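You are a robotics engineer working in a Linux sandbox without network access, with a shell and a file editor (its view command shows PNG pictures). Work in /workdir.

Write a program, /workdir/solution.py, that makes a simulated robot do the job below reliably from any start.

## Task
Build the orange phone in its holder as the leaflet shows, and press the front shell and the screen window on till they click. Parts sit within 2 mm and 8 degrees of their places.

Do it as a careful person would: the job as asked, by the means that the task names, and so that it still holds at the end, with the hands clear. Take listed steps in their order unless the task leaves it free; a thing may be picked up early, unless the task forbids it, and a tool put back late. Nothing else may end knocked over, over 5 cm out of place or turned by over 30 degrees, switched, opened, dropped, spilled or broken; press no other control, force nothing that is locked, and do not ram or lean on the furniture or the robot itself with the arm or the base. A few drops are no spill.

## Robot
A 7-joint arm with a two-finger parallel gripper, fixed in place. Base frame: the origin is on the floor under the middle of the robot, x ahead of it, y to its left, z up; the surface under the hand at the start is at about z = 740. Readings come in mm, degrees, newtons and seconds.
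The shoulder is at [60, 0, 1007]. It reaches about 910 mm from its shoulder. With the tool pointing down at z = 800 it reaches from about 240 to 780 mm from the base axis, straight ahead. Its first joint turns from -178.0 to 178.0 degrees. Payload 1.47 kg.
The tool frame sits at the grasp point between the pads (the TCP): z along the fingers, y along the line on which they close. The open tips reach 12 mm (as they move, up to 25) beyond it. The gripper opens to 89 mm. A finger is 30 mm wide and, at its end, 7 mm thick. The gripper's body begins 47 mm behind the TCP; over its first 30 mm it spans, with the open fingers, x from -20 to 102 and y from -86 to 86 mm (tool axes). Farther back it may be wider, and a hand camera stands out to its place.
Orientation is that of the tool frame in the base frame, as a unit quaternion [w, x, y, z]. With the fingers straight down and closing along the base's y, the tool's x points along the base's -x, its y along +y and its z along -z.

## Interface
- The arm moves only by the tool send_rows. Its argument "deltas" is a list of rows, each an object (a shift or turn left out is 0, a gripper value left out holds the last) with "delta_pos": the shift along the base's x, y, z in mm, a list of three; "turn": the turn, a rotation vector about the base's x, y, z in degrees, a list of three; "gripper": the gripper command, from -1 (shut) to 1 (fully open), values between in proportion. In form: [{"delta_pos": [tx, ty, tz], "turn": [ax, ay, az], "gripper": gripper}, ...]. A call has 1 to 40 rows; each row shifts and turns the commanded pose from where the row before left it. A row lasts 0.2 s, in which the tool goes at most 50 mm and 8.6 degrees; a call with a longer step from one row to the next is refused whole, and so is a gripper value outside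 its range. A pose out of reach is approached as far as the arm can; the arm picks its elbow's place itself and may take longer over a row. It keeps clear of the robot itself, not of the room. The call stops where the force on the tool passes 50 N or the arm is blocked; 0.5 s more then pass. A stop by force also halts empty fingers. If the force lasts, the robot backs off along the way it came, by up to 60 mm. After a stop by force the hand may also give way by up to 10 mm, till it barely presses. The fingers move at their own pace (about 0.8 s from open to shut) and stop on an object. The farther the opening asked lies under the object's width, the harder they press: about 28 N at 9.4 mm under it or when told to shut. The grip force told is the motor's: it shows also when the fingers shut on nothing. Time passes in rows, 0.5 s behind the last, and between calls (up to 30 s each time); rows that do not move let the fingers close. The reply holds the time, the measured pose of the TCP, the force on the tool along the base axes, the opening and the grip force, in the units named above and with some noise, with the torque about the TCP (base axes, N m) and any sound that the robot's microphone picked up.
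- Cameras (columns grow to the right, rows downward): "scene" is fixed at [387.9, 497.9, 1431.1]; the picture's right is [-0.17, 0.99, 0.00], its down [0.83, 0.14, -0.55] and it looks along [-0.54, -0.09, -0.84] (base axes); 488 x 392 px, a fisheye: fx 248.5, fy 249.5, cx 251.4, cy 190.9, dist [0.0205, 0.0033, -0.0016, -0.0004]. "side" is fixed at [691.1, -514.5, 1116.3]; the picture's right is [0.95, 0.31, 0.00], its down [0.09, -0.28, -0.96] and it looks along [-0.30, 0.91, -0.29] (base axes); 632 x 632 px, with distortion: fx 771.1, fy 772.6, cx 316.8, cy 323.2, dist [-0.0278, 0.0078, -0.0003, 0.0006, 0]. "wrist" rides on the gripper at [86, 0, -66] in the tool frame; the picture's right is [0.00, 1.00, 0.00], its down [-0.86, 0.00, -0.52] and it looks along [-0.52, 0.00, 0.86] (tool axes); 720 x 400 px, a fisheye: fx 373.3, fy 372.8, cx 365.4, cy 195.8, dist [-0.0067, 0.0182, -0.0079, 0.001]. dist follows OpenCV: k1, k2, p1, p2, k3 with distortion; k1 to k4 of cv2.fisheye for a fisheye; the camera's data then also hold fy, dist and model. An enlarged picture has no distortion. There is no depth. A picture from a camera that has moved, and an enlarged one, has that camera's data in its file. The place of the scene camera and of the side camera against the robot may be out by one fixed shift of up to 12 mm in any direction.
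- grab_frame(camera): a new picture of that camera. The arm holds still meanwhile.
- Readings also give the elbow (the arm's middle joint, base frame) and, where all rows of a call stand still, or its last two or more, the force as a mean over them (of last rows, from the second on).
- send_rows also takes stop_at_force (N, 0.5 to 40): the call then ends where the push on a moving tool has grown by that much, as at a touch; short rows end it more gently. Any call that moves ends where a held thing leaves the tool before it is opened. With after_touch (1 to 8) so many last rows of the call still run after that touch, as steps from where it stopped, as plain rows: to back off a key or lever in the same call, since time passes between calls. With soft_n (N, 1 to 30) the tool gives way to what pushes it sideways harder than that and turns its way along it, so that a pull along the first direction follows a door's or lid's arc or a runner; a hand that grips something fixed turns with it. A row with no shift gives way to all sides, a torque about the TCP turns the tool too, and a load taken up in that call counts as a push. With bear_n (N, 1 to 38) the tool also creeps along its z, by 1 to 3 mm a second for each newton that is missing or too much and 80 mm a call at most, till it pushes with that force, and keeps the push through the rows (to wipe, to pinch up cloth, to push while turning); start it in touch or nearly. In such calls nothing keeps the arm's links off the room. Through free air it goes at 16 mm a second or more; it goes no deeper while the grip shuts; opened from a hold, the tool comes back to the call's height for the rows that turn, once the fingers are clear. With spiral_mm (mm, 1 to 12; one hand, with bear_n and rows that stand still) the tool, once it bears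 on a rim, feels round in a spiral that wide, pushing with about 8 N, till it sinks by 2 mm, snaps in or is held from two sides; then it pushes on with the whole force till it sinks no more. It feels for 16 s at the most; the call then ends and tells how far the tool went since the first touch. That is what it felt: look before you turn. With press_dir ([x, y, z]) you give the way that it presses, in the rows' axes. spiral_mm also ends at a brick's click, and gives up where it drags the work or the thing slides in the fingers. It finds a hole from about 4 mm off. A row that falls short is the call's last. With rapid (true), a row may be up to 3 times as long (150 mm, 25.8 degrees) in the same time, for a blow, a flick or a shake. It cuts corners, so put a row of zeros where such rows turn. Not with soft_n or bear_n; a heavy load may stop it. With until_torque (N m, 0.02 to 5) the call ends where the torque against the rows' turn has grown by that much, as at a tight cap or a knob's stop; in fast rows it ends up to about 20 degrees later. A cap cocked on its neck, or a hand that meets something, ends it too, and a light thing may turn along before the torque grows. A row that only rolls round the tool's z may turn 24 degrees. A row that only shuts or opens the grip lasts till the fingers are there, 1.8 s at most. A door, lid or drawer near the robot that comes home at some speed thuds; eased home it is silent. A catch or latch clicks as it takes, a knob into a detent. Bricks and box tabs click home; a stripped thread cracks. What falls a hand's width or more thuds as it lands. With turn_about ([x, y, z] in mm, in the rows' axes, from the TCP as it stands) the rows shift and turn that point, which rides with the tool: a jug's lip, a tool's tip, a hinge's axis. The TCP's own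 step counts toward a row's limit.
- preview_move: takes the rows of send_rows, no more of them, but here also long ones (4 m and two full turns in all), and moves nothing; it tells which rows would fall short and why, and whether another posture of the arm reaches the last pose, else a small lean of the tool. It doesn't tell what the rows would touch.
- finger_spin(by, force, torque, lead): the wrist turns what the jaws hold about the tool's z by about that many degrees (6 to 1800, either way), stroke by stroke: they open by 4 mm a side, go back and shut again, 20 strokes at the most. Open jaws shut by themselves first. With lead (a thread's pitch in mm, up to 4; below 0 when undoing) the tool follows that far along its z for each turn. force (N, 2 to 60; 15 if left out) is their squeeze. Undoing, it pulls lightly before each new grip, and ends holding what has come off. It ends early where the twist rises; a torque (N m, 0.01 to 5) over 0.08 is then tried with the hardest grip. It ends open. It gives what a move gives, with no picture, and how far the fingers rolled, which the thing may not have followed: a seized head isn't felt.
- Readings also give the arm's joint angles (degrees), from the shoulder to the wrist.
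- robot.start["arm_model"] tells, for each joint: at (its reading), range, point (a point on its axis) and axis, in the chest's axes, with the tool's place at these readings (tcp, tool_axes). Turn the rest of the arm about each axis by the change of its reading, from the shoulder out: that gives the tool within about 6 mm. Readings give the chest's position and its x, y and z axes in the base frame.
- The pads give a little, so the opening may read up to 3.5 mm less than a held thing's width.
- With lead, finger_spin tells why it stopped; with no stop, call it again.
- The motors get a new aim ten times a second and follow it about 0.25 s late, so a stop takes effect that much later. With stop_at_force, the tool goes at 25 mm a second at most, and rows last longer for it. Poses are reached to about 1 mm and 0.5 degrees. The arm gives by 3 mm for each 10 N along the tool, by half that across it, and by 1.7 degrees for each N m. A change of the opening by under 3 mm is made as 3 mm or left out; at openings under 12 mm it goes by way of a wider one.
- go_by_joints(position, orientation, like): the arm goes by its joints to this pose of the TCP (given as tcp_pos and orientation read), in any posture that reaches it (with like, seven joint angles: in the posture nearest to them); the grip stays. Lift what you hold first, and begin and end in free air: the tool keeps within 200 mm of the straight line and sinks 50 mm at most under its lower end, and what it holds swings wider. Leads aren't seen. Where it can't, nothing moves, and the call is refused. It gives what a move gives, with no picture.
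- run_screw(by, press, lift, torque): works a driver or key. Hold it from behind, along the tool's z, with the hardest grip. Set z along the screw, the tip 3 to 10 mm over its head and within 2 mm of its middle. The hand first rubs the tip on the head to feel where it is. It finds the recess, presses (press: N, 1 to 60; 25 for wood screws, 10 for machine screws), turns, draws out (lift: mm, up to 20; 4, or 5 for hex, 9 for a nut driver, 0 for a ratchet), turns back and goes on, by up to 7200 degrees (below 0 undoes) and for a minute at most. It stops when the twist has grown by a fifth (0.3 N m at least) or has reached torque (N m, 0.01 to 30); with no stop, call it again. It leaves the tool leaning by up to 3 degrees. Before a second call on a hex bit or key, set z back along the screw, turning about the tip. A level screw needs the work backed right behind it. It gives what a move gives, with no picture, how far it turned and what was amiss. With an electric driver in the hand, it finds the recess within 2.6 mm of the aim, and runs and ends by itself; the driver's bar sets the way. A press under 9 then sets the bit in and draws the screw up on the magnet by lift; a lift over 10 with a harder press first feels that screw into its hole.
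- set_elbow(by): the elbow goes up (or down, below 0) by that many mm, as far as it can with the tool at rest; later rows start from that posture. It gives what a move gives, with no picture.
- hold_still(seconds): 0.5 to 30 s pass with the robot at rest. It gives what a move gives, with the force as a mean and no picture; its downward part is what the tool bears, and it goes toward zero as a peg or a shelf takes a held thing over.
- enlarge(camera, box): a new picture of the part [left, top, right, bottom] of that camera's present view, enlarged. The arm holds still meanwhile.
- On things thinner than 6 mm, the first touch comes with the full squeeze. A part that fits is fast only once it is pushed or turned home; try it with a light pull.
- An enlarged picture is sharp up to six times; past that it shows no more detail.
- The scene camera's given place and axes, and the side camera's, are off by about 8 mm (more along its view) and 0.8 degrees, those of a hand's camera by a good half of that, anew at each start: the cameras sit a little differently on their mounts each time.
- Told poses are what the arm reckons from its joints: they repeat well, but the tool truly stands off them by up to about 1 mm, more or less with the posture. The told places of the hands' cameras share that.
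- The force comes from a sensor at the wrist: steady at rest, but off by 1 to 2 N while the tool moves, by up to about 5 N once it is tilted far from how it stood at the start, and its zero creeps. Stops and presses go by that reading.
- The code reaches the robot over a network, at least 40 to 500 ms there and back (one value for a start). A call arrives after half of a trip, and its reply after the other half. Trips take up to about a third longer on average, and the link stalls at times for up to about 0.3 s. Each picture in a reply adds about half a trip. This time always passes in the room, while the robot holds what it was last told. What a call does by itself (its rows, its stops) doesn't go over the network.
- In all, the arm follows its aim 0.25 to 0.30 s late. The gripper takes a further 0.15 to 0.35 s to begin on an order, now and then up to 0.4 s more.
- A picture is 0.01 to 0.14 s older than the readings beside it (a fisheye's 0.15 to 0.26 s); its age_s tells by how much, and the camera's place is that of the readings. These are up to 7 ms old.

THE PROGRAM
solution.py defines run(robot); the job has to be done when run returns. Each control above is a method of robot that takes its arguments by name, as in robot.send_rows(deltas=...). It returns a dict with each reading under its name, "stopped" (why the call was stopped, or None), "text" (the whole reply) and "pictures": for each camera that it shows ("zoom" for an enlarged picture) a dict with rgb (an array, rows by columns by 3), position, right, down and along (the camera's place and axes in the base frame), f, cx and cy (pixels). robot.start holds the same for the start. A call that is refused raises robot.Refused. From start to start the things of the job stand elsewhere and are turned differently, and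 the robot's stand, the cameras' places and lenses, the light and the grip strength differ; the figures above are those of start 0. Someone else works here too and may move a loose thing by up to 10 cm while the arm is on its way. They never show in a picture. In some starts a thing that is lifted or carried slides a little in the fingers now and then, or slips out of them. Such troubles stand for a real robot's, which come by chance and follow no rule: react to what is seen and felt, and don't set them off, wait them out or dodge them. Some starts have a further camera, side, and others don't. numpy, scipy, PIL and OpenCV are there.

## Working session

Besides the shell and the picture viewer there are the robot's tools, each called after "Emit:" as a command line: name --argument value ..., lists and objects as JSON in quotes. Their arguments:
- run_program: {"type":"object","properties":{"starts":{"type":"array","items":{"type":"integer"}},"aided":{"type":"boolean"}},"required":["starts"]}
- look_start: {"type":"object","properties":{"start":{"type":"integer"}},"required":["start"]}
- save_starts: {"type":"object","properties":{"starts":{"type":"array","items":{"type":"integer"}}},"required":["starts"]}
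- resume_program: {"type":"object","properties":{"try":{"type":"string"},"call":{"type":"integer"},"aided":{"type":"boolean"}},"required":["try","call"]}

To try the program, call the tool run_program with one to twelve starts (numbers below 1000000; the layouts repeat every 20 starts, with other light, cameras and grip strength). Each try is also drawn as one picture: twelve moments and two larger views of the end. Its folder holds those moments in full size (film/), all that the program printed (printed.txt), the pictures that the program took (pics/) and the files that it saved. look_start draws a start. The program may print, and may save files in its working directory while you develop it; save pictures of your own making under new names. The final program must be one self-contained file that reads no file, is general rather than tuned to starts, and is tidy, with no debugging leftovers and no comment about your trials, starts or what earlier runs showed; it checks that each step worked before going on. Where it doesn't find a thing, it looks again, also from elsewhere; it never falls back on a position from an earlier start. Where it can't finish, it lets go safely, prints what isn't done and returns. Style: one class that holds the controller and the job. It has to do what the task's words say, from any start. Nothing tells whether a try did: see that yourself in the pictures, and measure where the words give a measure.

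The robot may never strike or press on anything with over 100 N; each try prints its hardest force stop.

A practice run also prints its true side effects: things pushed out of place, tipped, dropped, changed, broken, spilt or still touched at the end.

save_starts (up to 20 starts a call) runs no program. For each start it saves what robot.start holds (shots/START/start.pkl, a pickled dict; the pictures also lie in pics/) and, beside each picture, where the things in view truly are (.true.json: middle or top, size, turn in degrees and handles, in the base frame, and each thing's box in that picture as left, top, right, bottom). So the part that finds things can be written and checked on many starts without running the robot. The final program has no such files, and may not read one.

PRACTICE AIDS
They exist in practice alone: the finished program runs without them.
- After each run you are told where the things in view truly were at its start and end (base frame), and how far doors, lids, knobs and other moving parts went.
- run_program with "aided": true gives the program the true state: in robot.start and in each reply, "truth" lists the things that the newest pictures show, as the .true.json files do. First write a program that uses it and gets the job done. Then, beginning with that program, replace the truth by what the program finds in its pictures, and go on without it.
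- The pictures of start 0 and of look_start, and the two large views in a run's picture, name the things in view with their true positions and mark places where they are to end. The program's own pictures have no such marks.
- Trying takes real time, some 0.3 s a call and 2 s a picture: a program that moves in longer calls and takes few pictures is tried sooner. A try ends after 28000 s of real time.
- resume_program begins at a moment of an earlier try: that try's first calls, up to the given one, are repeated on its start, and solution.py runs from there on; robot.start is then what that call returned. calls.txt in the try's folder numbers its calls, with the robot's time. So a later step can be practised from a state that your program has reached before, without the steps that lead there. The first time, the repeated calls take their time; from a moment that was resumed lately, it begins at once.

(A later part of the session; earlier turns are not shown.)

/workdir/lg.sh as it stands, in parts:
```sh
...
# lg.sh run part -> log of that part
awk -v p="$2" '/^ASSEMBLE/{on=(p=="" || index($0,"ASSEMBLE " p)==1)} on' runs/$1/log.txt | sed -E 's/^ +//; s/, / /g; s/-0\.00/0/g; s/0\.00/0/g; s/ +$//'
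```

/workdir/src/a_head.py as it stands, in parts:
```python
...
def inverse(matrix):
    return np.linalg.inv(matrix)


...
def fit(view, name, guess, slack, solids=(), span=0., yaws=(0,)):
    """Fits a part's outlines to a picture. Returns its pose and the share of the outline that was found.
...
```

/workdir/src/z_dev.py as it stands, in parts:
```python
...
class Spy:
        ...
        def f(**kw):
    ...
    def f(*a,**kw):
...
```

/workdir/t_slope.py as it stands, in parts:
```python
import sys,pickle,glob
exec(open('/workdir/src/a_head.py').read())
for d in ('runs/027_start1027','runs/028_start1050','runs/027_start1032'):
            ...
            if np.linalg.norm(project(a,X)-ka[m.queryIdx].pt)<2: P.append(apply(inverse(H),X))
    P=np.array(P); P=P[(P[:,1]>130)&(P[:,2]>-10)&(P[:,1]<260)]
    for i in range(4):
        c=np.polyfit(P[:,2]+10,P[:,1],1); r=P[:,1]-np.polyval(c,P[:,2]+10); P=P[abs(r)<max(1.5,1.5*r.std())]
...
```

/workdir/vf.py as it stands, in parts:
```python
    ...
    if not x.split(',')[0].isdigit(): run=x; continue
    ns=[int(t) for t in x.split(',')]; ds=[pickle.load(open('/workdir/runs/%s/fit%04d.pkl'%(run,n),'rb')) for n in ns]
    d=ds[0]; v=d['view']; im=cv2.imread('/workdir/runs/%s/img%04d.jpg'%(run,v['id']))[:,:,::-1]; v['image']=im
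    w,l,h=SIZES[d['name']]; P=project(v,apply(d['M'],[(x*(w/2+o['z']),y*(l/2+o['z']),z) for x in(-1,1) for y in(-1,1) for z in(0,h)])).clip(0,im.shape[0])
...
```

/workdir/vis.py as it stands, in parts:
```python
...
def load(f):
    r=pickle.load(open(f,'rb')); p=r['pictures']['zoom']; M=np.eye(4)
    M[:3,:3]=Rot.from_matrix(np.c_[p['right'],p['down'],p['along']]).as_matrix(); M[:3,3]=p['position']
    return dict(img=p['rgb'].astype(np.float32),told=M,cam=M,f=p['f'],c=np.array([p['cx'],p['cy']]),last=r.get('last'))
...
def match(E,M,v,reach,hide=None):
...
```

View /workdir/v/a.png

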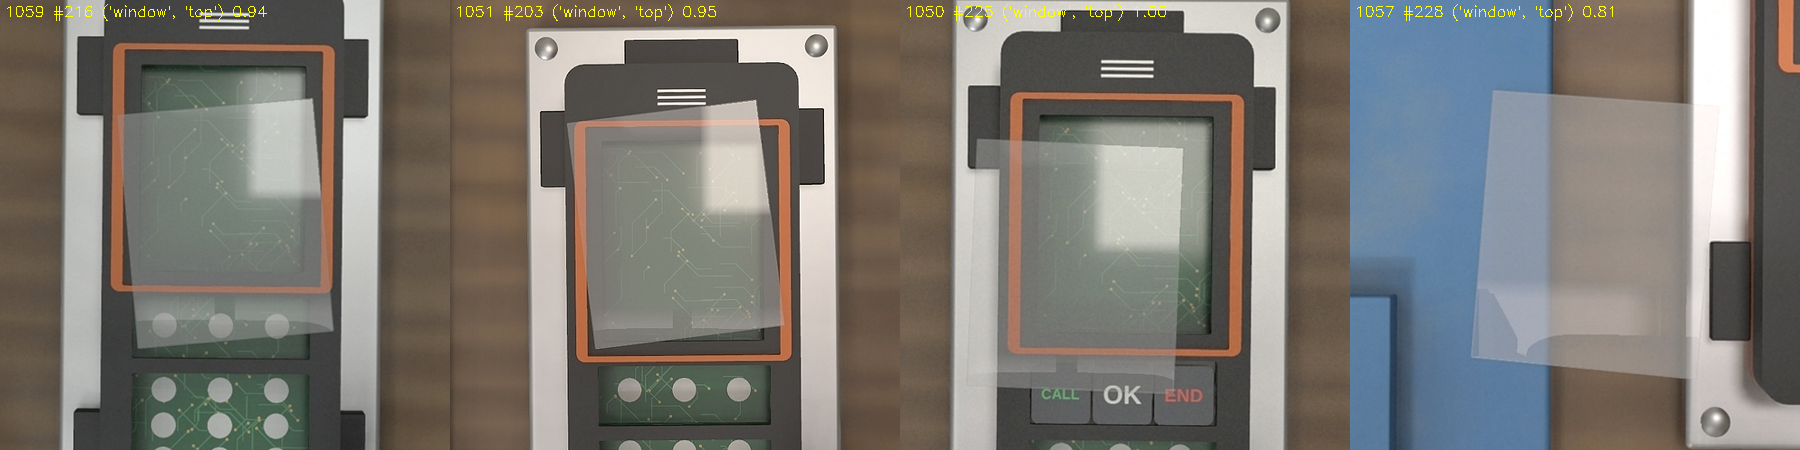

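```bash
cd /workdir; sed -i "s/    P=np.array(P); P=P\[/    P=np.array(P); print(len(P),apply(inverse(H),[a['camera'][:3,3],b['camera'][:3,3]]).round().tolist(),P[:,1].max()); P=P[/; s/    for i in range(4):/    if len(P)<5: continue\n    for i in range(4):/; s/for d in (.*):/for d in ('runs\/026_start1004','runs\/028_start1050','runs\/027_start1035'):/" t_slope.py; python t_slope.py
cat > t_veil.py <<'EOF'
import sys,pickle,re,glob
exec(open('/workdir/src/a_head.py').read())
np.set_printoptions(precision=2,suppress=True)
for d in sorted(glob.glob('runs/02[458]_*')):
    L=open(d+'/log.txt').read().split('\n'); ph=None; out=[]; done=set()
    for l in L:
        if re.match('INSPECT|PICK|INSERT|CHECK|RECOVER',l): ph=l[:4]
        m=re.search(r'fit#(\d+) window f=',l)
        if m and (ph not in done or ph=='CHEC' and len(out)<5):
            done.add(ph); f=pickle.load(open(d+'/fit%04d.pkl'%int(m[1]),'rb')); v=f['view']; im=cv2.imread(d+'/img%04d.jpg'%v['id'])[:,:,::-1].astype(np.float32)
            v['image']=np.repeat((im*v['balance']).min(-1,keepdims=True),3,-1)
            M,fo=fit(v,'window',f['guess'],f['slack'],f['solids'],f['span'],f['yaws']); D=inverse(f['guess'] if ph=='CHEC' else f['M'])@M
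            out.append('%s %.2f>%.2f %.1f,%.1f'%(ph[:1]+ph[3],f['f'],fo,*D[:2,3]))
    if out: print(d[5:8],d.split('start')[1],' | '.join(out))
EOF
python t_veil.py
```

```text
62 [[164.0, 22.0, 290.0], [79.0, 58.0, 290.0]] 155.11780289977725
7 [  0.36055939 134.23669994] 47.824481939936845
57 [[165.0, 20.0, 290.0], [80.0, 61.0, 290.0]] 160.39013731048624
8 [  0.34611263 134.88514898] 67.57755697271955
79 [[164.0, 21.0, 290.0], [80.0, 58.0, 289.0]] 160.642567477071
15 [  0.36148747 135.50311465] 59.1397531044546
024 60 IP 0.56>0.54 -0.0,-0.0 | PK 0.50>0.51 -0.0,-0.0 | IE 0.75>0.71 0.0,0.0 | CC 0.83>0.83 -0.2,-1.6
024 61 IP 0.57>0.57 -0.0,-0.0 | PK 0.51>0.50 -0.0,-0.0 | IE 0.85>0.89 -0.0,-0.0 | CC 0.82>0.79 -0.1,-1.7 | CC 0.64>0.97 -0.0,-1.8
024 63 IP 0.93>0.98 -0.0,-0.0 | PK 0.99>1.00 0.0,-0.0 | IE 0.83>0.91 -0.0,-0.0 | CC 0.97>1.00 -0.1,-1.6
024 64 IP 0.99>0.96 -0.0,-0.0 | PK 0.78>0.86 -0.0,-0.0 | IE 0.71>0.76 0.0,-0.0 | CC 0.74>0.65 0.1,-1.6
024 66 IP 1.00>1.00 -0.0,-0.0 | PK 0.72>0.72 -0.0,-0.0 | IE 0.94>0.96 0.0,-0.0 | CC 0.77>0.76 -0.3,-1.5
024 68 IP 0.88>0.89 -0.0,-0.0 | PK 0.99>1.00 -0.0,-0.0 | IE 0.90>0.93 -0.0,-0.0 | CC 0.65>0.65 -0.2,-1.7
024 70 IP 0.85>0.89 -0.0,-0.0 | PK 0.84>0.87 0.0,-0.0 | IE 0.67>0.68 0.0,0.0 | CC 0.65>0.65 -0.2,-1.7
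024 72 IP 0.78>0.78 -0.0,-0.0 | PK 0.50>0.50 0.0,-0.0 | IE 0.51>0.54 -0.0,-0.0 | CC 0.91>0.98 -0.1,-1.6
024 74 IP 0.82>0.82 -0.0,-0.0 | PK 0.93>0.94 -0.0,-0.0 | IE 0.80>0.80 0.0,0.0 | CC 0.70>0.65 -0.3,-1.6
024 75 IP 0.98>1.00 -0.0,-0.0 | PK 0.90>0.94 0.0,-0.0 | IE 0.60>0.64 0.0,-0.0 | CC 0.54>0.61 -0.5,-1.4 | CC 0.67>0.71 -0.4,-1.6
024 77 IP 0.94>0.97 -0.0,-0.0 | PK 0.99>1.00 0.0,-0.0 | IE 0.91>0.93 0.0,-0.0 | CC 0.65>0.65 -0.6,-1.6
024 79 IP 0.89>0.93 -0.0,-0.0 | PK 0.96>0.98 -0.0,-0.0 | IE 0.99>1.00 0.0,-0.0 | CC 0.76>0.74 0.0,-1.6
025 80 IP 0.91>0.93 -0.0,-0.0 | PK 0.98>1.00 0.0,-0.0 | IE 0.96>1.00 0.0,-0.0 | CC 0.64>0.88 -0.1,-0.3
025 82 IP 0.71>0.77 0.0,-0.0 | PK 0.47>0.50 -0.3,-0.0 | IE 0.43>0.49 -0.1,-0.0 | CC 0.65>0.65 -0.6,-0.8
025 84 IP 0.93>0.92 -0.0,-0.0 | PK 0.61>0.63 -0.0,-0.0 | IE 0.85>0.86 0.0,-0.0 | CC 0.88>0.91 -0.0,-0.6
025 85 IP 0.99>1.00 -0.0,-0.0 | PK 0.82>0.83 0.0,-0.0 | IE 0.91>0.91 -0.0,-0.0 | CC 0.97>0.92 -0.4,-0.5
025 87 IP 0.56>0.59 -0.0,-0.0 | PK 0.50>0.50 -0.0,-0.0 | IE 0.66>0.67 -0.0,-0.0 | CC 0.76>0.97 -0.4,-0.4
025 89 IP 0.94>0.96 -0.0,-0.0 | PK 0.53>0.50 -0.0,-0.0 | IE 0.94>0.96 0.0,0.0 | CC 0.68>0.68 -0.2,-0.7
025 91 IP 0.52>0.53 -0.0,-0.0 | PK 0.49>0.50 -0.0,-0.0 | IE 0.84>0.86 0.0,-0.0 | CC 0.98>1.00 0.0,-0.6
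025 93 IP 0.82>0.86 -0.0,-0.0 | PK 0.57>0.62 -0.3,-0.0 | IE 0.49>0.50 0.0,-0.0 | CC 0.65>0.65 -0.8,-1.2 | CC 0.65>0.66 -0.1,-1.3
025 98 IP 0.79>0.79 -0.0,-0.0 | PK 0.94>0.96 -0.0,-0.0 | IE 0.87>0.91 -0.0,-0.0 | CC 0.71>0.89 -0.4,-0.7
025 99 IP 0.96>1.00 -0.0,-0.0 | PK 0.98>0.99 -0.0,-0.0 | IE 0.94>0.98 -0.0,-0.0 | CC 0.97>0.98 -0.0,-0.4
028 1043 IP 0.91>0.94 -0.0,-0.0 | PK 0.99>1.00 -0.0,-0.0 | CC 0.61>0.69 -0.5,0.4 | CC 0.65>0.66 2.9,-1.6 | CC 0.66>0.66 3.0,-1.6
028 1044 IP 0.96>0.99 -0.0,-0.0 | PK 0.86>0.92 -0.0,-0.0 | IE 0.87>0.89 -0.0,0.0 | CC 0.74>0.74 -0.3,-0.6
028 1046 IP 1.00>1.00 -0.0,-0.0 | PK 0.95>0.95 0.0,-0.0 | IE 1.00>1.00 0.0,-0.0 | CC 0.85>0.82 -0.4,-0.2
028 1049 IP 0.72>0.81 -0.0,-0.0 | PK 0.61>0.65 -0.4,-0.0 | IE 0.73>0.91 -0.5,0.0 | CC 0.74>0.67 -0.0,-0.9
028 1050 IP 0.78>0.81 -0.0,-0.0 | PK 0.98>1.00 0.0,-0.0 | CC 0.54>0.53 3.1,0.2 | CC 0.51>0.51 3.1,0.3 | CC 0.57>0.59 -0.4,0.4
028 1051 IP 0.79>0.83 0.0,0.0 | PK 0.98>1.00 0.0,-0.0 | CC 0.62>0.59 -3.1,-1.6 | CC 0.63>0.62 3.1,-1.6 | CC 0.67>0.66 -3.0,-1.6 | IE 0.85>0.89 -0.0,-0.0
028 1056 IP 0.94>0.96 -0.0,-0.0 | PK 0.77>0.80 -0.1,-0.0 | IE 0.84>0.84 0.0,-0.0 | CC 0.92>0.92 -0.1,-0.7
028 1057 IP 0.57>0.59 -0.0,-0.0 | PK 0.68>0.67 0.0,-0.0
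028 1058 IP 0.97>1.00 -0.0,-0.0 | PK 0.76>0.81 -0.2,-0.0 | CC 0.63>0.85 -0.5,-1.8 | CC 0.63>0.86 -0.4,-1.7 | CC 0.63>0.86 -0.5,-1.7
028 1059 IP 0.95>0.98 -0.0,-0.0 | PK 0.98>1.00 -0.0,-0.0 | CC 0.57>0.49 -0.6,0.1 | CC 0.44>0.42 -3.3,-1.1 | CC 0.51>0.45 0.2,0.5
```

```bash
cd /workdir/src && wc -l *.py && cat a_head.py
```

```text
   601 a_head.py
   282 b_core.py
   578 c_job.py
    85 e1.py
     8 e10.py
    29 e2.py
    88 e3.py
    21 e4.py
    46 e5.py
    57 e6.py
    55 e7.py
    38 e8.py
   129 e9.py
     3 ed.py
    23 t_all.py
     9 t_bench.py
    29 t_body.py
    13 t_drag.py
    12 t_grip.py
    10 t_grip2.py
    18 t_hand.py
    13 t_holder.py
    29 t_ik.py
    18 t_look.py
    22 t_near.py
    16 t_rel.py
    22 t_spot.py
     6 t_sv.py
    19 t_sweep.py
    10 z_collect.py
   126 z_dev.py
    19 z_near.py
    18 z_obl.py
    17 z_touch.py
  2469 total
"""Builds the orange phone in its holder, part by part as the leaflet shows.

Lengths are in mm and angles in degrees. Poses are 4 x 4 matrices. Every part has its origin in the
middle of its underside, with y toward the earpiece end of the phone and z up.
"""
import re
from itertools import islice

import cv2
import numpy as np
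from scipy.ndimage import gaussian_filter1d
from scipy.optimize import least_squares
from scipy.spatial.transform import Rotation

SHOULDER = (60, 0, 1007)
TABLE = 740.0
MAT_TOP, HOLDER_TOP, POST_TOP = TABLE + 6, TABLE + 10, TABLE + 13

MAT, WOOD, ORANGE, GREEN = (70, 110, 150), (110, 80, 55), (200, 105, 55), (60, 110, 70)
BLACK, KEY, GREY, SILVER, GOLD = (50, 50, 50), (85, 85, 85), (140, 140, 135), (205, 200, 190), (215, 175, 80)

# Cues: how the colour changes from just outside an outline to just inside it.
LIGHTER, DARKER = (.33, .33, .33), (-.33, -.33, -.33)
WARMER, COOLER, REDDER = (.5, 0, -.5), (-.5, 0, .5), (1, 0, 0)
LESS_BLUE, MORE_GREEN, GREENER, PALER, ANY = (0, 0, -1), (0, 1, 0), (-.6, .5, -.6), (.4, 0, .6), (0, 0, 0)


def face(x, y, width, length, height, colour, cue, foot=None, corner=.6):
    """A patch of a part as seen from above; a length of 0 makes it a disc.

    Its outline shows at `height`, and at `foot` on the side that faces the camera. Without a cue
    the outline is not measured.
    """
    return dict(x=x, y=y, width=width, length=length, height=height, colour=colour, cue=cue,
                foot=height if foot is None else foot, corner=corner)


HOUSING_POCKETS = {
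    'cell': (0, -14, 38, 56), 'motor': (16, 27, 8, 16), 'ringer': (-12, 28, 20, 0),
    'earphone connector': (-19, 47.5, 8, 13), 'camera': (2, 47, 10, 10),
    'left diode': (-11, 60, 9, 9), 'right diode': (11, 60, 9, 9),
    'mouthpiece': (11, -60.3, 8, 0), 'charging connector': (-7, -60.3, 13, 8), 'aerial': (0, -49, 44, 8)}
BOARD_POCKETS = {'earpiece': (0, 58.5, 15, 7), 'screen': (0, 24, 44, 56),
                 'number pad': (0, -43.5, 44, 37), 'call keys': (0, -14.5, 44, 16)}
HOLDER_STOPS = ([(x, y, 7.92, 19.9) for x in (-33.3, 33.3) for y in (-48, 48)]
                + [(0, y, 29.9, 7.92) for y in (-72.3, 72.3)])
CONTACTS = [face(x, y, 6.05, 0, 1.1, SILVER, LIGHTER) for x in (-14, 0, 14) for y in (-56.5, -47.85, -39.2, -30.55, -14.5)]
DIODE = [face(0, 0, 9, 9, 4.1, SILVER, ANY, corner=.9), face(0, 0, 6.5, 0, 4.6, GOLD, LESS_BLUE, 4.2)]

FACES = {
    'holder': [face(0, 0, 82, 160, 0, SILVER, None)]
    + [face(*stop, 3.3, BLACK, DARKER, 0, 1) for stop in HOLDER_STOPS],
    'housing': [face(0, 0, 58, 136, 6, ORANGE, WARMER, 0, 6), face(0, 0, 54.4, 132.4, 4, GREY, COOLER, 6, 10)]
    + [face(x, y, w + .7, l and l + .7, 4, ORANGE, LESS_BLUE, corner=.8) for x, y, w, l in HOUSING_POCKETS.values()]
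    + [face(x, y, 8, 9, 8.4, ORANGE, None) for x in (-22.5, 22.5) for y in (-62, 62)],
    'cell': [face(0, 0, 37.7, 55.7, 6, SILVER, REDDER, 0, .9), face(0, 19.7, 38, 16.6, 6, (55, 90, 165), None),
             face(0, 18.5, 27, 5.5, 6, (150, 165, 200), None), face(0, -17, 24, 8, 6, GREY, None)]
    + [face(0, y, 27, 3.6, 6, GREY, None) for y in (3.7, -2.4)]
    + [face(x, 26.3, 3, 3, 6, GOLD, WARMER, corner=.4) for x in (-12, -7, -2)],
    'motor': [face(0, 0, 8, 16, 5.5, (50, 95, 165), (-1, 0, .3), 0, .9), face(0, 0, 5, 7, 5.9, SILVER, REDDER, corner=.4)],
    'ringer': [face(0, 0, 20, 0, 3.6, BLACK, LESS_BLUE, 0), face(0, 0, 15.1, 0, 5.8, SILVER, LIGHTER)],
    'earphone connector': [face(0, 0, 8, 13, 5.5, (75, 145, 85), (0, .5, -.5), 0, .9),
                           face(0, 0, 2, 9, 5.9, GOLD, REDDER, corner=.4)],
    'camera': [face(0, 0, 10, 10, 5.5, BLACK, LESS_BLUE, 0, .9), face(0, 0, 7, 7, 5.9, GOLD, REDDER, corner=.4)],
    'left diode': DIODE,
    'right diode': DIODE,
    'mouthpiece': [face(0, 0, 8, 0, 5.7, (175, 60, 55), WARMER, 0), face(0, 0, 4.5, 0, 5.9, GOLD, MORE_GREEN)],
    'charging connector': [face(0, 0, 12.7, 7.7, 5.5, SILVER, REDDER, 0, .9)]
    + [face(x, 0, 1.35, 3.1, 5.9, BLACK, DARKER, corner=.3) for x in (-3.15, 3.15)],
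    'aerial': [face(0, 0, 44, 8, 5.5, (205, 160, 60), WARMER, 0, .9)]
    + [face(0, y, 36.2, 1.3, 5.9, ORANGE, (.3, -1, 0), corner=.3) for y in (-2, 2)],
    'board': [face(0, 0, 50, 127, 3, GREEN, GREENER, 0, 3)]
    + [face(x, y, w + .7, l + .7, 3, GREEN, ANY, corner=1.5) for x, y, w, l in BOARD_POCKETS.values()]
    + CONTACTS + [face(x, 60, 3.25, 0, 3, BLACK, ANY) for x in (-21.5, 21.5)],
    'contacts': [face(0, 0, 50, 127, 3, GREEN, None)] + CONTACTS,
    'earpiece': [face(0, 0, 15, 7, 3.6, GREY, REDDER, 0, .9), face(0, 0, 11, 3.6, 3.8, BLACK, DARKER, corner=.4)],
    'screen': [face(0, 0, 43.25, 55.3, 4, SILVER, REDDER), face(0, 0, 40.75, 51.6, 4, BLACK, DARKER)],
    'number pad': [face(0, 0, 44, 37, 2.1, GREY, REDDER, 0, 1.5), face(0, 0, 41.45, 34.4, 7.4, KEY, DARKER, 2.4, 2.5)]
    + [face(x, y, 2.5, 4, 7.4, SILVER, None) for x in (-14, 0, 14) for y in (-13, -4.3, 4.3, 13)]
    + [face(x, 0, .7, 34.6, 7.4, BLACK, DARKER, corner=.35) for x in (-7.05, 7.05)]
    + [face(0, y, 41.6, .7, 7.4, BLACK, DARKER, corner=.35) for y in (-8.8, 0, 8.8)],
    'call keys': [face(0, 0, 44, 16, 2.1, GREY, REDDER, 0, 1.5), face(0, 0, 41.45, 13.4, 7.4, KEY, DARKER, 2.4, 2.5),
                  face(-2.1, 0, 4.3, 0, 7.4, SILVER, LIGHTER), face(-2.1, 0, 2.6, 0, 7.4, KEY, DARKER),
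                  face(2.3, 0, 3.4, 4.2, 7.4, GREY, None), face(-14, 0, 9, 2.6, 7.4, (85, 140, 95), None),
                  face(14, 0, 9, 2.6, 7.4, (160, 90, 85), None)]
    + [face(x, 0, .7, 11, 7.4, BLACK, DARKER, corner=.35) for x in (-7.05, 7.05)],
    'shell': [face(0, 0, 57.8, 135.8, 9.9, BLACK, LESS_BLUE, 0, 7), face(0, 24, 53, 59.4, 11.05, ORANGE, WARMER, 9.9, 3),
              face(0, 24, 48, 56.8, 9.9, BLACK, COOLER, 11.05, 1.5)]
    + [face(0, y, w, l, 9.9, MAT, None) for y, w, l in ((-43.5, 42.8, 35.85), (-14.5, 42.8, 14.9), (24, 39.85, 49.85))]
    + [face(0, y, 12, .7, 9.9, SILVER, LIGHTER, corner=.3) for y in (58, 59.6, 61.2)],
    'window': [face(0, 0, 46.8, 55.9, 1, (115, 128, 145), PALER, 0)],
}


def size_of(faces):
    height = 6 if faces is DIODE else round(max(f['height'] for f in faces))
    return faces[0]['width'], faces[0]['length'] or faces[0]['width'], height


def tumbled(name):
    """The looks of a stray part on any ground: top up and, if it is small, on its back, a side or an end.

    A plain face has its longer side along x.
    """
    body, *marks = FACES[name]
    looks = {(name, 'top'): [{**body, 'cue': ANY}, *marks]}
    long, short = sorted(size_of(FACES[name])[:2], reverse=True)
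    thick = max(f['height'] for f in FACES[name]) - .2
    if short < 30:
        sides = {'back': (long, short * bool(body['length']), thick), 'side': (long, thick, short)}
        if short < long < 20:
            sides['end'] = short, thick, long
        looks.update({(name, side): [face(0, 0, *size, body['colour'], ANY, 0, .9)] for side, size in sides.items()})
    return looks


LOOKS = {name: tumbled(name) for name in FACES}
FACES.update({look: faces for looks in LOOKS.values() for look, faces in looks.items()})
SIZES = {name: size_of(faces) for name, faces in FACES.items()}

# Solid blocks (x, y, width, length, bottom, top) of the things that aren't simply a box.
BLOCKS = {
    'holder': [(0, 0, 82, 160, -10, 0)] + [(*stop, 0, 3.3) for stop in HOLDER_STOPS],
    'housing': [(0, 0, 58, 136, 0, 4)]
    + [block for s in (-1, 1) for block in (
        (28.1 * s, 0, 1.8, 136, 0, 6), (0, 67.1 * s, 58, 1.8, 0, 6), (22.5 * s, 62, 8, 9, 0, 8.4),
        (22.5 * s, -62, 8, 9, 0, 8.4), (21.5 * s, 60, 2.4, 2.4, 0, 13), (26 * s, -60, 1.6, 6, 0, 12))],
    'number pad': [(0, 0, 44, 37, 0, 2.4), (0, 0, 41.45, 34.4, 0, 7.4)],
    'call keys': [(0, 0, 44, 16, 0, 2.4), (0, 0, 41.45, 13.4, 0, 7.4)],
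    'shell': [(0, 0, 58, 136, 0, 9.9)]
    + [block for s in (-1, 1) for block in ((25.25 * s, 24, 2.5, 59.4, 0, 11.05), (0, 24 + 29.05 * s, 53, 1.3, 0, 11.05))],
}

# The leaflet's steps: what each part goes on, where it sits there, and the height of the edge it has to pass.
STEPS = {
    'housing': ('holder', (0, 0, 0), 3.3),
    **{name: ('housing', (*HOUSING_POCKETS[name][:2], 2), 4) for name in HOUSING_POCKETS},
    'board': ('housing', (0, 0, 8.4), 13),
    **{name: ('board', (*BOARD_POCKETS[name][:2], 1.1), 3) for name in BOARD_POCKETS},
    'shell': ('housing', (0, 0, 6), 13),
    'window': ('shell', (0, 24, 9.9), 13.05),
}

# How to hold a part: the hand's yaws against it and its leans in order of choice, the height of the fingertips on
# the part, and the top and width of what they pinch. A leaning hand holds by the fingers' lower corners, which
# keeps the fingers off the neighbours.
ACROSS, ALONG, STEEP, SHALLOW = (0, 180), (-90, 90), (25, 30, 35, 20), (10, 15, 20, 25, 30)
GRIPS = {
    'housing': (ACROSS, SHALLOW, 1.5, 6, 58),
    'cell': (ACROSS, (15, 20, 25, 30, 35), 3.4, 6, 38),
    'motor': (ACROSS, STEEP, 3.4, 5.7, 8),
    'ringer': ((-38,), (*STEEP, 39), 1.4, 3.6, 20),
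    'earphone connector': (ACROSS, (30, 35, 25), 3.3, 5.7, 8),
    'camera': (ACROSS, STEEP, 2.4, 5.7, 10),
    'left diode': (ALONG, (30, 25, 35), 1.9, 4.2, 9),
    'right diode': (ALONG, (30, 25, 35), 1.9, 4.2, 9),
    'mouthpiece': (ALONG, STEEP, 2.4, 5.7, 8),
    'charging connector': (ALONG, STEEP, 3.3, 5.7, 8),
    'aerial': (ACROSS, STEEP, 3.3, 5.7, 44),
    'board': (ACROSS, SHALLOW, -1.5, 3, 50),
    'earpiece': (ACROSS, STEEP, 1.4, 3.7, 15),
    'screen': (ACROSS, SHALLOW, 1.5, 4, 44),
    'number pad': (ACROSS, (15, 20, 25, 10), 3.6, 7.4, 41.6),
    'call keys': (ACROSS, (20, 25, 15), 3.6, 7.4, 41.6),
    'shell': (ACROSS, SHALLOW, 3, 9.9, 58),
    'window': (ACROSS, (0,), -2, 1, 46.8),
}

# These go in inner edge first, as the outer finger has to stay above the housing's rim.
TIPPED = {'left diode': 6.5, 'right diode': 6.5, 'mouthpiece': -6.5}

# Beside these, the fingertips have to be above the housing's rim before they open.
WIDE = ('cell', 'aerial')

# A part that is taken at the first lean and set down at the second falls onto its next face.
ROLL = (58, -14)

# How far the fingertips have to get below the top of a stray part for a sure grip.
FIRM_BITE = 2.3

# How far the parts that carry others can shift and turn in their seats.
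PLAY = {'housing': (.45, .4), 'board': (1.1, .8), 'shell': (.6, .4)}

# In the housing, the board's contacts are the only marks on it that can't be taken for other edges.
MARKS = {'board': 'contacts'}

# Where a fingertip feels whether a part is down, if not in the middle of its top.
FEEL_AT = {'housing': (0, 0, 2), 'board': (0, 4, 1.1), 'number pad': (0, 0, 7.4), 'call keys': (0, 0, 7.4),
           'shell': (0, 9.3, 11.05)}
CLICKING = ('shell', 'window')
UNPROPPED = ('housing', 'shell')
COVERED = {'board': 'housing', 'shell': 'board'}
FELT_FLAT = ('screen', 'number pad', 'call keys', *CLICKING)
TURNS = (0, 180, 30, -30, 60, 90, -60, -90, 120, -120, 150, -150)
ATTEMPTS = 6

# How far each joint is to stay from the ends of its range. The first and the fourth keep the arm off its own base.
JOINT_MARGINS = np.array([19, 5, 5, 12, 5, 5, 8])

# Places in the holder's frame from above which the mats on its two sides are in view.
LOOKOUTS = [(-165, -110), (-165, 20), (165, 20), (165, -110)]
SPARE_LOOKOUTS = [(240, -40), (90, -40), (-90, -40), (-240, -40)]

# The leaflet stands behind the holder and leans back; these corners of the hand have to stay in front of it.
LEAFLET_FOOT, LEAFLET_SLOPE = 122, .36
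HAND = [(x, s * y, z) for x, y, z in ((102, 30, -47), (102, 30, -77), (20, 86, -47), (-58, 35, -84), (-55, 55, -230))
        for s in (-1, 1)]


def pose(shift=(0, 0, 0), turn=(0, 0, 0)):
    matrix = np.eye(4)
    matrix[:3, :3] = Rotation.from_rotvec(turn, degrees=True).as_matrix()
    matrix[:3, 3] = shift
    return matrix


def shifted(matrix, shift):
    return pose(shift) @ matrix


def apply(matrix, points):
    return np.asarray(points, float) @ matrix[:3, :3].T + matrix[:3, 3]


def inverse(matrix):
    return np.linalg.inv(matrix)


def turn_of(matrix):
    return Rotation.from_matrix(matrix[:3, :3]).as_rotvec(degrees=True)


def yaw_of(matrix):
    return np.degrees(np.arctan2(matrix[1, 0], matrix[0, 0]))


def bearing_of(matrix):
    return np.degrees(np.arctan2(matrix[1, 3], matrix[0, 3] - SHOULDER[0]))


def distance(one, other):
    """How far apart two poses are, seen from above."""
    return np.linalg.norm(one[:2, 3] - other[:2, 3])


def attitude(yaw, lean):
    """Fingers down and leaning toward the camera's side, which at a yaw of 0 is +y."""
    down = np.eye(4)
    down[:3, :3] = [[0, 1, 0], [1, 0, 0], [0, 0, -1]]
    return pose(turn=(0, 0, yaw)) @ pose(turn=(lean, 0, 0)) @ down


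def lookout(bearing):
    """A tool pose high above the table, with the camera looking down."""
    return pose(SHOULDER, (0, 0, bearing - 90)) @ pose((0, 420, 95)) @ attitude(0, 30)


def tip_at(point, yaw, lean, opening):
    """The tool pose that puts the lowest place midway between the fingertips on a point."""
    tool = attitude(yaw, lean)
    return shifted(tool, np.asarray(point) - apply(tool, (-15 * np.sign(lean), 0, finger_reach(opening))))


def finger_reach(opening):
    """How far the fingertips stand beyond the TCP; they swing on links of 55 mm."""
    return np.sqrt(55 ** 2 - ((opening - 18) / 2) ** 2) - 29.95


def is_small(name):
    return min(SIZES[name][:2]) < 30


def is_round(name):
    return not FACES[name][0]['length']


def any_turn(name):
    return [0] if is_round(name) else range(-180, 180, 10 if max(SIZES[name]) < 25 else 6)


def blocks_of(name):
    width, length, height = SIZES[name]
    return BLOCKS.get(name, [(0, 0, width, length, 0, height)])


def finger_blocks(opening):
    tip = finger_reach(opening)
    return [block for s in (-1, 1) for block in ((0, s * (opening / 2 + 3.5), 30, 7, tip - 22, tip),
                                                 (0, s * (opening / 2 + 14), 34, 28, -47, tip - 22))]


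def finger_points(opening):
    """Points on the ends of the fingers and on the sides that a leaning hand turns down."""
    points = []
    for _, middle, width, thickness, root, end in finger_blocks(opening):
        section = ([(-width / 2, z) for z in np.arange(root, end, 2)]
                   + [(x, end) for x in np.arange(-width / 2, width / 2 + 1, 2)])
        points += [(x, middle + y, z) for y in np.linspace(-thickness / 2, thickness / 2, int(thickness / 1.7)) for x, z in section]
< truncated lines 335-370 >
...anBlur(cv2.resize(image, (columns, rows), interpolation=cv2.INTER_AREA), (0, 0), .8)


def project(view, points):
    local = apply(inverse(view['camera']), points)
    flat = local[..., :2] / np.maximum(local[..., 2:], 1e-3)
    if view['fisheye'] is not None:
        radius = np.maximum(np.linalg.norm(flat, axis=-1, keepdims=True), 1e-9)
        angle = np.arctan(radius)
        flat = flat / radius * angle * np.polyval([*view['fisheye'][::-1], 1], angle ** 2)
    return view['centre'] + view['focal'] * flat


def sample(image, pixels):
    pixels = pixels.astype(np.float32)
    return cv2.remap(np.float32(image), pixels[..., 0], pixels[..., 1], cv2.INTER_LINEAR, borderMode=cv2.BORDER_REPLICATE)


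def in_picture(view, pixels, margin):
    return ((pixels > margin) & (pixels < np.array(view['image'].shape[1::-1]) - 1 - margin)).all(-1)


def hidden(points, eye, solids, grow=1.):
    """Which points lie behind one of the solids, each a pose with its blocks, as seen from the eye."""
    covered = np.zeros(len(points), bool)
    for where, blocks in solids:
        start, end = apply(inverse(where), points), apply(inverse(where), eye)
        ray = end - start + 1e-9
        for x, y, width, length, bottom, top in blocks:
            low = (np.array([x - width / 2 - grow, y - length / 2 - grow, bottom]) - start) / ray
            high = (np.array([x + width / 2 + grow, y + length / 2 + grow, top - .3]) - start) / ray
            covered |= np.maximum(np.minimum(low, high).max(1), 0) < np.minimum(np.maximum(low, high).min(1), 1)
    return covered


def is_mat(colours):
    return colours[..., 2] > 1.35 * colours[..., 0] + 8


def contrast(change, cues):
    return np.where(cues.any(-1), (change * cues).sum(-1), np.linalg.norm(change, axis=-1) / 1.7)


def find_edges(view, where, points, normals, cues, reach):
    """Looks across each outline sample for its edge: the pixel found, the normal and the edge's strength."""
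    pixels = project(view, apply(where, points))
    along = project(view, apply(where, points + .1 * np.cross((0, 0, 1), normals))) - pixels
    along /= np.linalg.norm(along, axis=1, keepdims=True)
    across = along[:, ::-1] * (-1, 1)
    outward = project(view, apply(where, points + .1 * normals)) - pixels
    across *= np.sign((across * outward).sum(1, keepdims=True))
    steps = np.arange(-round(reach) - 4, round(reach) + 4.1, .5)
    line = pixels[:, None] + across[:, None] * steps[:, None]
    profile = np.mean([sample(view['image'], line + along[:, None] * k) for k in (-3, -1.5, 0, 1.5, 3)], axis=0)
    edge = contrast(-2 * gaussian_filter1d(profile, 2, axis=1, order=1), cues[:, None])
    peaks = (edge >= np.roll(edge, 1, 1)) & (edge >= np.roll(edge, -1, 1))
    best = np.argmax((edge * peaks * np.exp(-.5 * (steps / reach) ** 2))[:, 8:-8], 1) + 8
    index = np.arange(len(best))
    before, strength, after = edge[index, best - 1], edge[index, best], edge[index, best + 1]
    offset = steps[best] + np.clip(.25 * (before - after) / np.minimum(before - 2 * strength + after, -1e-6), -.5, .5)
    return pixels + across * offset[:, None], across, strength * peaks[index, best]


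def fit(view, name, guess, slack, solids=(), span=0., yaws=(0,)):
    """Fits a part's outlines to a picture. Returns its pose and the share of the outline that was found.

    `slack` is how far each of the three shifts and three turns may be off from the guess. `span` and
    `yaws` widen the first search; `solids` may hide the part.
    """
    outline, eye = outline_of(name), view['camera'][:3, 3]
    near = ((apply(inverse(guess), eye)[:2] - outline[:, :2]) * outline[:, 2:4]).sum(1) > 0
    points = np.c_[outline[:, :2], np.where(near, outline[:, 5], outline[:, 4])]
    placed = apply(guess, points)
    seen = in_picture(view, project(view, placed), 8) & ~hidden(placed, eye, solids)
    seen &= ~hidden(placed, eye, [(guess, BLOCKS.get(name, []))], -.3)
    if seen.sum() < 12:
        return guess, 0.
    points, normals, cues = points[seen], np.c_[outline[seen, 2:4], np.zeros(seen.sum())], outline[seen, 6:9]
    pixel = np.linalg.norm(placed[seen] - eye, axis=1).mean() / view['focal'][0]
    grain = max(.3, 1.5 * pixel, span / 20)
    change = np.zeros(6)
    if span:
        soft = cv2.GaussianBlur(view['image'], (0, 0), max(.7, .5 * grain / pixel))
        ticks = np.arange(-round(span / grain), round(span / grain) + 1) * grain
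        shifts = np.array([(x, y, 0) for x in ticks for y in ticks])
        few, best = slice(None, None, 1 + len(points) // 160), -np.inf
        for yaw in yaws:
            inside, outside = (sample(soft, project(view, apply(guess, apply(
                pose(turn=(0, 0, yaw)), points[few] + side * normals[few]) + shifts[:, None])))
                for side in (-grain, grain))
            score = np.tanh(contrast(inside - outside, cues[few]) / 30).mean(1) - np.hypot(*shifts.T[:2]) / span / 30
            if score.max() > best:
                best, change = score.max(), np.r_[shifts[score.argmax()], 0, 0, yaw]

    def moved(by):
        return guess @ pose(by[:3], by[3:])

    stiffness = np.diag(1 / np.square(slack))
    for reach in np.maximum(np.array([2.5, 1.5, .8, .8]) * grain / pixel, 2):
        edges, across, strength = find_edges(view, moved(change), points, normals, cues, reach)

        def misses(by):
            return ((project(view, apply(moved(by), points)) - edges) * across).sum(1)

        slope = np.array([misses(change + 1e-3 * axis) - misses(change) for axis in np.eye(6)]).T * 1e3
        for _ in range(5):
            miss = misses(change)
            weight = np.tanh(np.maximum(strength, 0) / 4) ** 2 / (1 + (miss / max(.5, reach / 5)) ** 2)
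            weighted = slope.T * weight
            change -= np.linalg.solve(weighted @ slope + stiffness, weighted @ miss + stiffness @ change)
    found = (abs(misses(change)) < max(1., .15 / pixel)) * np.tanh(np.maximum(strength, 0) / 3)
    inner = outline[seen, 9] > 0
    if inner.any() and not inner.all():
        # A part has to show its marks, and against the mat its outer outline too.
        around = sample(view['image'], project(view, apply(moved(change), points + 3 * normals))[None, ~inner])
        if name != 'holder' and is_mat(around).mean() > .5:
            return moved(change), min(found.mean(), 2 * found[inner].mean(), 2 * found[~inner].mean())
        if is_small(name):
            return moved(change), min(found.mean(), 2 * found[inner].mean())
    return moved(change), found.mean()


def freedom(name, across, up, yaw, tilt=0):
    """The slack of a fit. A round part has no yaw to measure."""
    return np.maximum([across, across, up, tilt, tilt, yaw * (not is_round(name))], .01)


def fit_loosely(view, name, guess, solids, span, yaws):
    """Fits a part at the guessed height and tilt, or at others if that fits clearly better."""
    where, found = fit(view, name, guess, freedom(name, 5, 0, 5), solids, span, yaws)
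    raised, found_raised = fit(view, name, where, freedom(name, 5, 5, 5), solids, 1.5)
    if found_raised > found + .1:
        where, found = raised, found_raised
    tilted, found_tilted = fit(view, name, where, freedom(name, 5, 5, 5, 8), solids, 2)
    return (tilted, found_tilted) if found_tilted > found + .15 else (where, found)


def crossing(eyes, points):
    """The point nearest to all the lines of sight from these eyes through these points."""
    rays = np.subtract(points, eyes)
    rays /= np.linalg.norm(rays, axis=1, keepdims=True)
    across = np.eye(3) - rays[:, :, None] * rays[:, None]
    return np.linalg.solve(across.sum(0), np.einsum('nij,nj->i', across, eyes))


def tints(image):
    """Two hues and a faint brightness, all zero on the mat, so that shadows and gloss count little."""
    def raw(colours):
        red, green, blue = np.moveaxis(np.float32(colours), -1, 0)
        total = red + green + blue
        return np.stack([(red - blue) / (total + 30), (green - (red + blue) / 2) / (total + 30), .1 * np.log(total + 30)], -1)

    return raw(image) - raw(MAT)


def ground_point(eye, direction, height):
    return eye + direction * (height - eye[2]) / direction[2]


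def spot(view, name, yaws, height):
    """Places in a picture that look like the part lying at that height, as (likeness, pose), best first."""
    grain = .7 if max(SIZES[name]) < 25 else 1.4
    template = template_of(name, grain)
    eye, top = view['camera'][:3, 3], height + np.median([f['height'] for f in FACES[name]])
    middle = ground_point(eye, view['camera'][:3, 2], top)
    ticks = np.arange(-view['field'], view['field'], grain)
    grid = np.stack([*np.meshgrid(ticks, ticks), np.zeros((len(ticks),) * 2)], -1)
    corner = np.array(template.shape[1::-1]) // 2
    found = []
    for yaw in yaws:
        plane = pose(middle, (0, 0, yaw))
        pixels = project(view, apply(plane, grid))
        plan = sample(view['image'], pixels) * view['balance']
        plan[~in_picture(view, pixels, 0)] = MAT
        pattern = cv2.matchTemplate(plan[..., 0], template[..., 0], cv2.TM_CCOEFF_NORMED)
        unlike = cv2.matchTemplate(tints(plan), tints(template), cv2.TM_SQDIFF) / np.square(tints(template)).sum()
        likeness = .45 * pattern + .55 * (1 - unlike)
        for _ in range(3):
            _, best, _, at = cv2.minMaxLoc(likeness)
            found.append((best, plane @ pose((*ticks[at + corner], height - top))))
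            cv2.circle(likeness, at, int(corner.min()), -1, -1)
    return sorted(found, key=lambda item: -item[0])


def arrivals(before, after, name):
    """Points at which something like the part has turned up between two pictures from one place, likeliest first."""
    eye, grain, near = after['camera'][:3, 3], .5, np.ones((5, 5))
    ticks = np.arange(-after['field'], after['field'], grain)
    grid = np.stack([*np.meshgrid(ticks, ticks), np.zeros((len(ticks),) * 2)], -1)
    grid += ground_point(eye, after['camera'][:3, 2], HOLDER_TOP)
    plans, shown = [], True
    for view in (before, after):
        pixels = project(view, grid)
        plans.append(cv2.GaussianBlur(sample(view['image'], pixels) * after['balance'], (0, 0), .8))
        shown &= in_picture(view, pixels, 2)
    old, new = np.log(np.float32(plans) + 25)
    new -= np.median((new - old)[shown], axis=0)
    # What the earlier picture shows a millimetre away doesn't count as a change.
    change = np.linalg.norm(new - np.clip(new, cv2.erode(old, near), cv2.dilate(old, near)), axis=-1) * shown
    changed = cv2.morphologyEx((change > .13).astype(np.uint8), cv2.MORPH_OPEN, np.ones((3, 3)))
    count, labels = cv2.connectedComponents(cv2.morphologyEx(changed, cv2.MORPH_CLOSE, near))
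    palette, area, found = tints([f['colour'] for f in FACES[name]]), np.prod(SIZES[name][:2]) / grain ** 2, []
    for blob in (labels == label for label in range(1, count)):
        unlike = np.linalg.norm(tints(plans[1][blob])[:, None] - palette, axis=-1).min(1)
        weight = change[blob] * np.exp(-(unlike / .16) ** 2)
        point = np.average(grid[blob], 0, weight + 1e-3)
        if blob.sum() < 5 * area and weight.sum() > area / 100 and not hidden(point[None], eye, after['fingers'], 3)[0]:
            found.append((weight.sum() / max(area, blob.sum()), point))
    return [point for score, point in sorted(found, key=lambda item: -item[0]) if score > .04]


def stands_out(view, look, where):
    """The share of a look's outer outline that has the part's one colour inside and another outside."""
    outline = outline_of(look)
    outline = outline[outline[:, 9] == 0]
    inside, outside = (np.log(sample(view['image'], project(view, apply(where, np.c_[
        outline[:, :2] + side * outline[:, 2:4], outline[:, 4]]))[None])[0] * view['balance'] + 25) for side in (-.7, 1.2))
    colour = np.median(inside, axis=0)
    off = colour - np.log(np.add(FACES[look][0]['colour'], 25))
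    likeness = np.clip(2.5 - abs(off.mean()) / .35 - np.linalg.norm(off - off.mean()) / .25, 0, 1)
    return likeness * np.mean(np.linalg.norm(outside - colour, axis=1) > .06 + 1.5 * np.linalg.norm(inside - colour, axis=1))


def askew(view, look, guess):
    """Poses round a guess, level or tilted, at which a large part's outlines match a picture, best first."""
    outline, eye = outline_of(look), view['camera'][:3, 3]
    outline = outline[::1 + len(outline) // 130]
    points, normals = outline[:, [0, 1, 4]], outline[:, 2:5] * (1, 1, 0)
    grain = max(SIZES[look]) ** .6 / 10
    soft = cv2.GaussianBlur(view['image'], (0, 0), .6 * grain * view['focal'][0] / np.linalg.norm(guess[:3, 3] - eye))
    shifts = np.array([(x, y, 0) for x in range(-15, 16) for y in range(-15, 16)]) * 1.2 * grain
    offsets = (project(view, guess[:3, 3] + shifts) - project(view, guess[:3, 3]))[:, None]
    steepest, matches = np.degrees(np.arctan2(25, SIZES[look][1::-1])), []
    for share, way in [(0, 0)] + [(share, np.radians(way)) for share in (.3, .65, 1) for way in range(0, 360, 45)]:
        tilt = share * steepest * (np.cos(way), np.sin(way))
        for yaw in range(-40, 41, 4):
            where = guess @ pose(turn=(0, 0, yaw)) @ pose(turn=(*tilt, 0))
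            inside, outside = (sample(soft, project(view, apply(where, points + side * normals)) + offsets)
                               for side in (-grain, grain))
            score = np.tanh(contrast(inside - outside, outline[:, 6:9]) / 15).mean(1)
            matches.append((score.max(), share, shifted(where, shifts[score.argmax()])))
    matches.sort(key=lambda match: -match[0])
    return [next(where for _, share, where in matches if not share)] + [where for _, _, where in matches[:6]]


def recognise(view, name, guess, solids, span):
    """Tries all the looks of a stray part near a guessed pose. Returns the best as (score, look, pose)."""
    if not is_small(name):
        look, fits = (name, 'top'), []
        for where in askew(view, look, guess):
            for _ in range(3):
                where, found = fit(view, look, where, freedom(look, 5, 5, 5, 8), solids, 2.5, (-2, 0, 2))
            fits.append((found, look, where))
        return max(fits, key=lambda item: item[0])
    fits = []
    for look in LOOKS[name]:
        width, length, _ = SIZES[look]
        widest = 45 if width == length else 90
        yaws = [0] if is_round(look) else np.arange(-widest, widest, min(7.5, 120 / max(width, length)))
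        where, found = fit(view, look, guess, freedom(look, 5, 1, 90), solids, span, yaws)
        marked = (look[1] == 'top') * np.clip(4 * found - 1.5, 0, 1)
        fits.append(((found + stands_out(view, look, where)) / 2 + .3 * marked, look, where))
    score, look, where = max(fits, key=lambda item: item[0])
    if look == ('call keys', 'top'):
        # Only their colours tell the two ends apart.
        _, turned = spot({**view, 'field': 45}, name, yaw_of(where) + np.array([0, 180]), where[2, 3])[0]
        where = pose(where[:3, 3], (0, 0, yaw_of(turned)))
    return score, look, where
```

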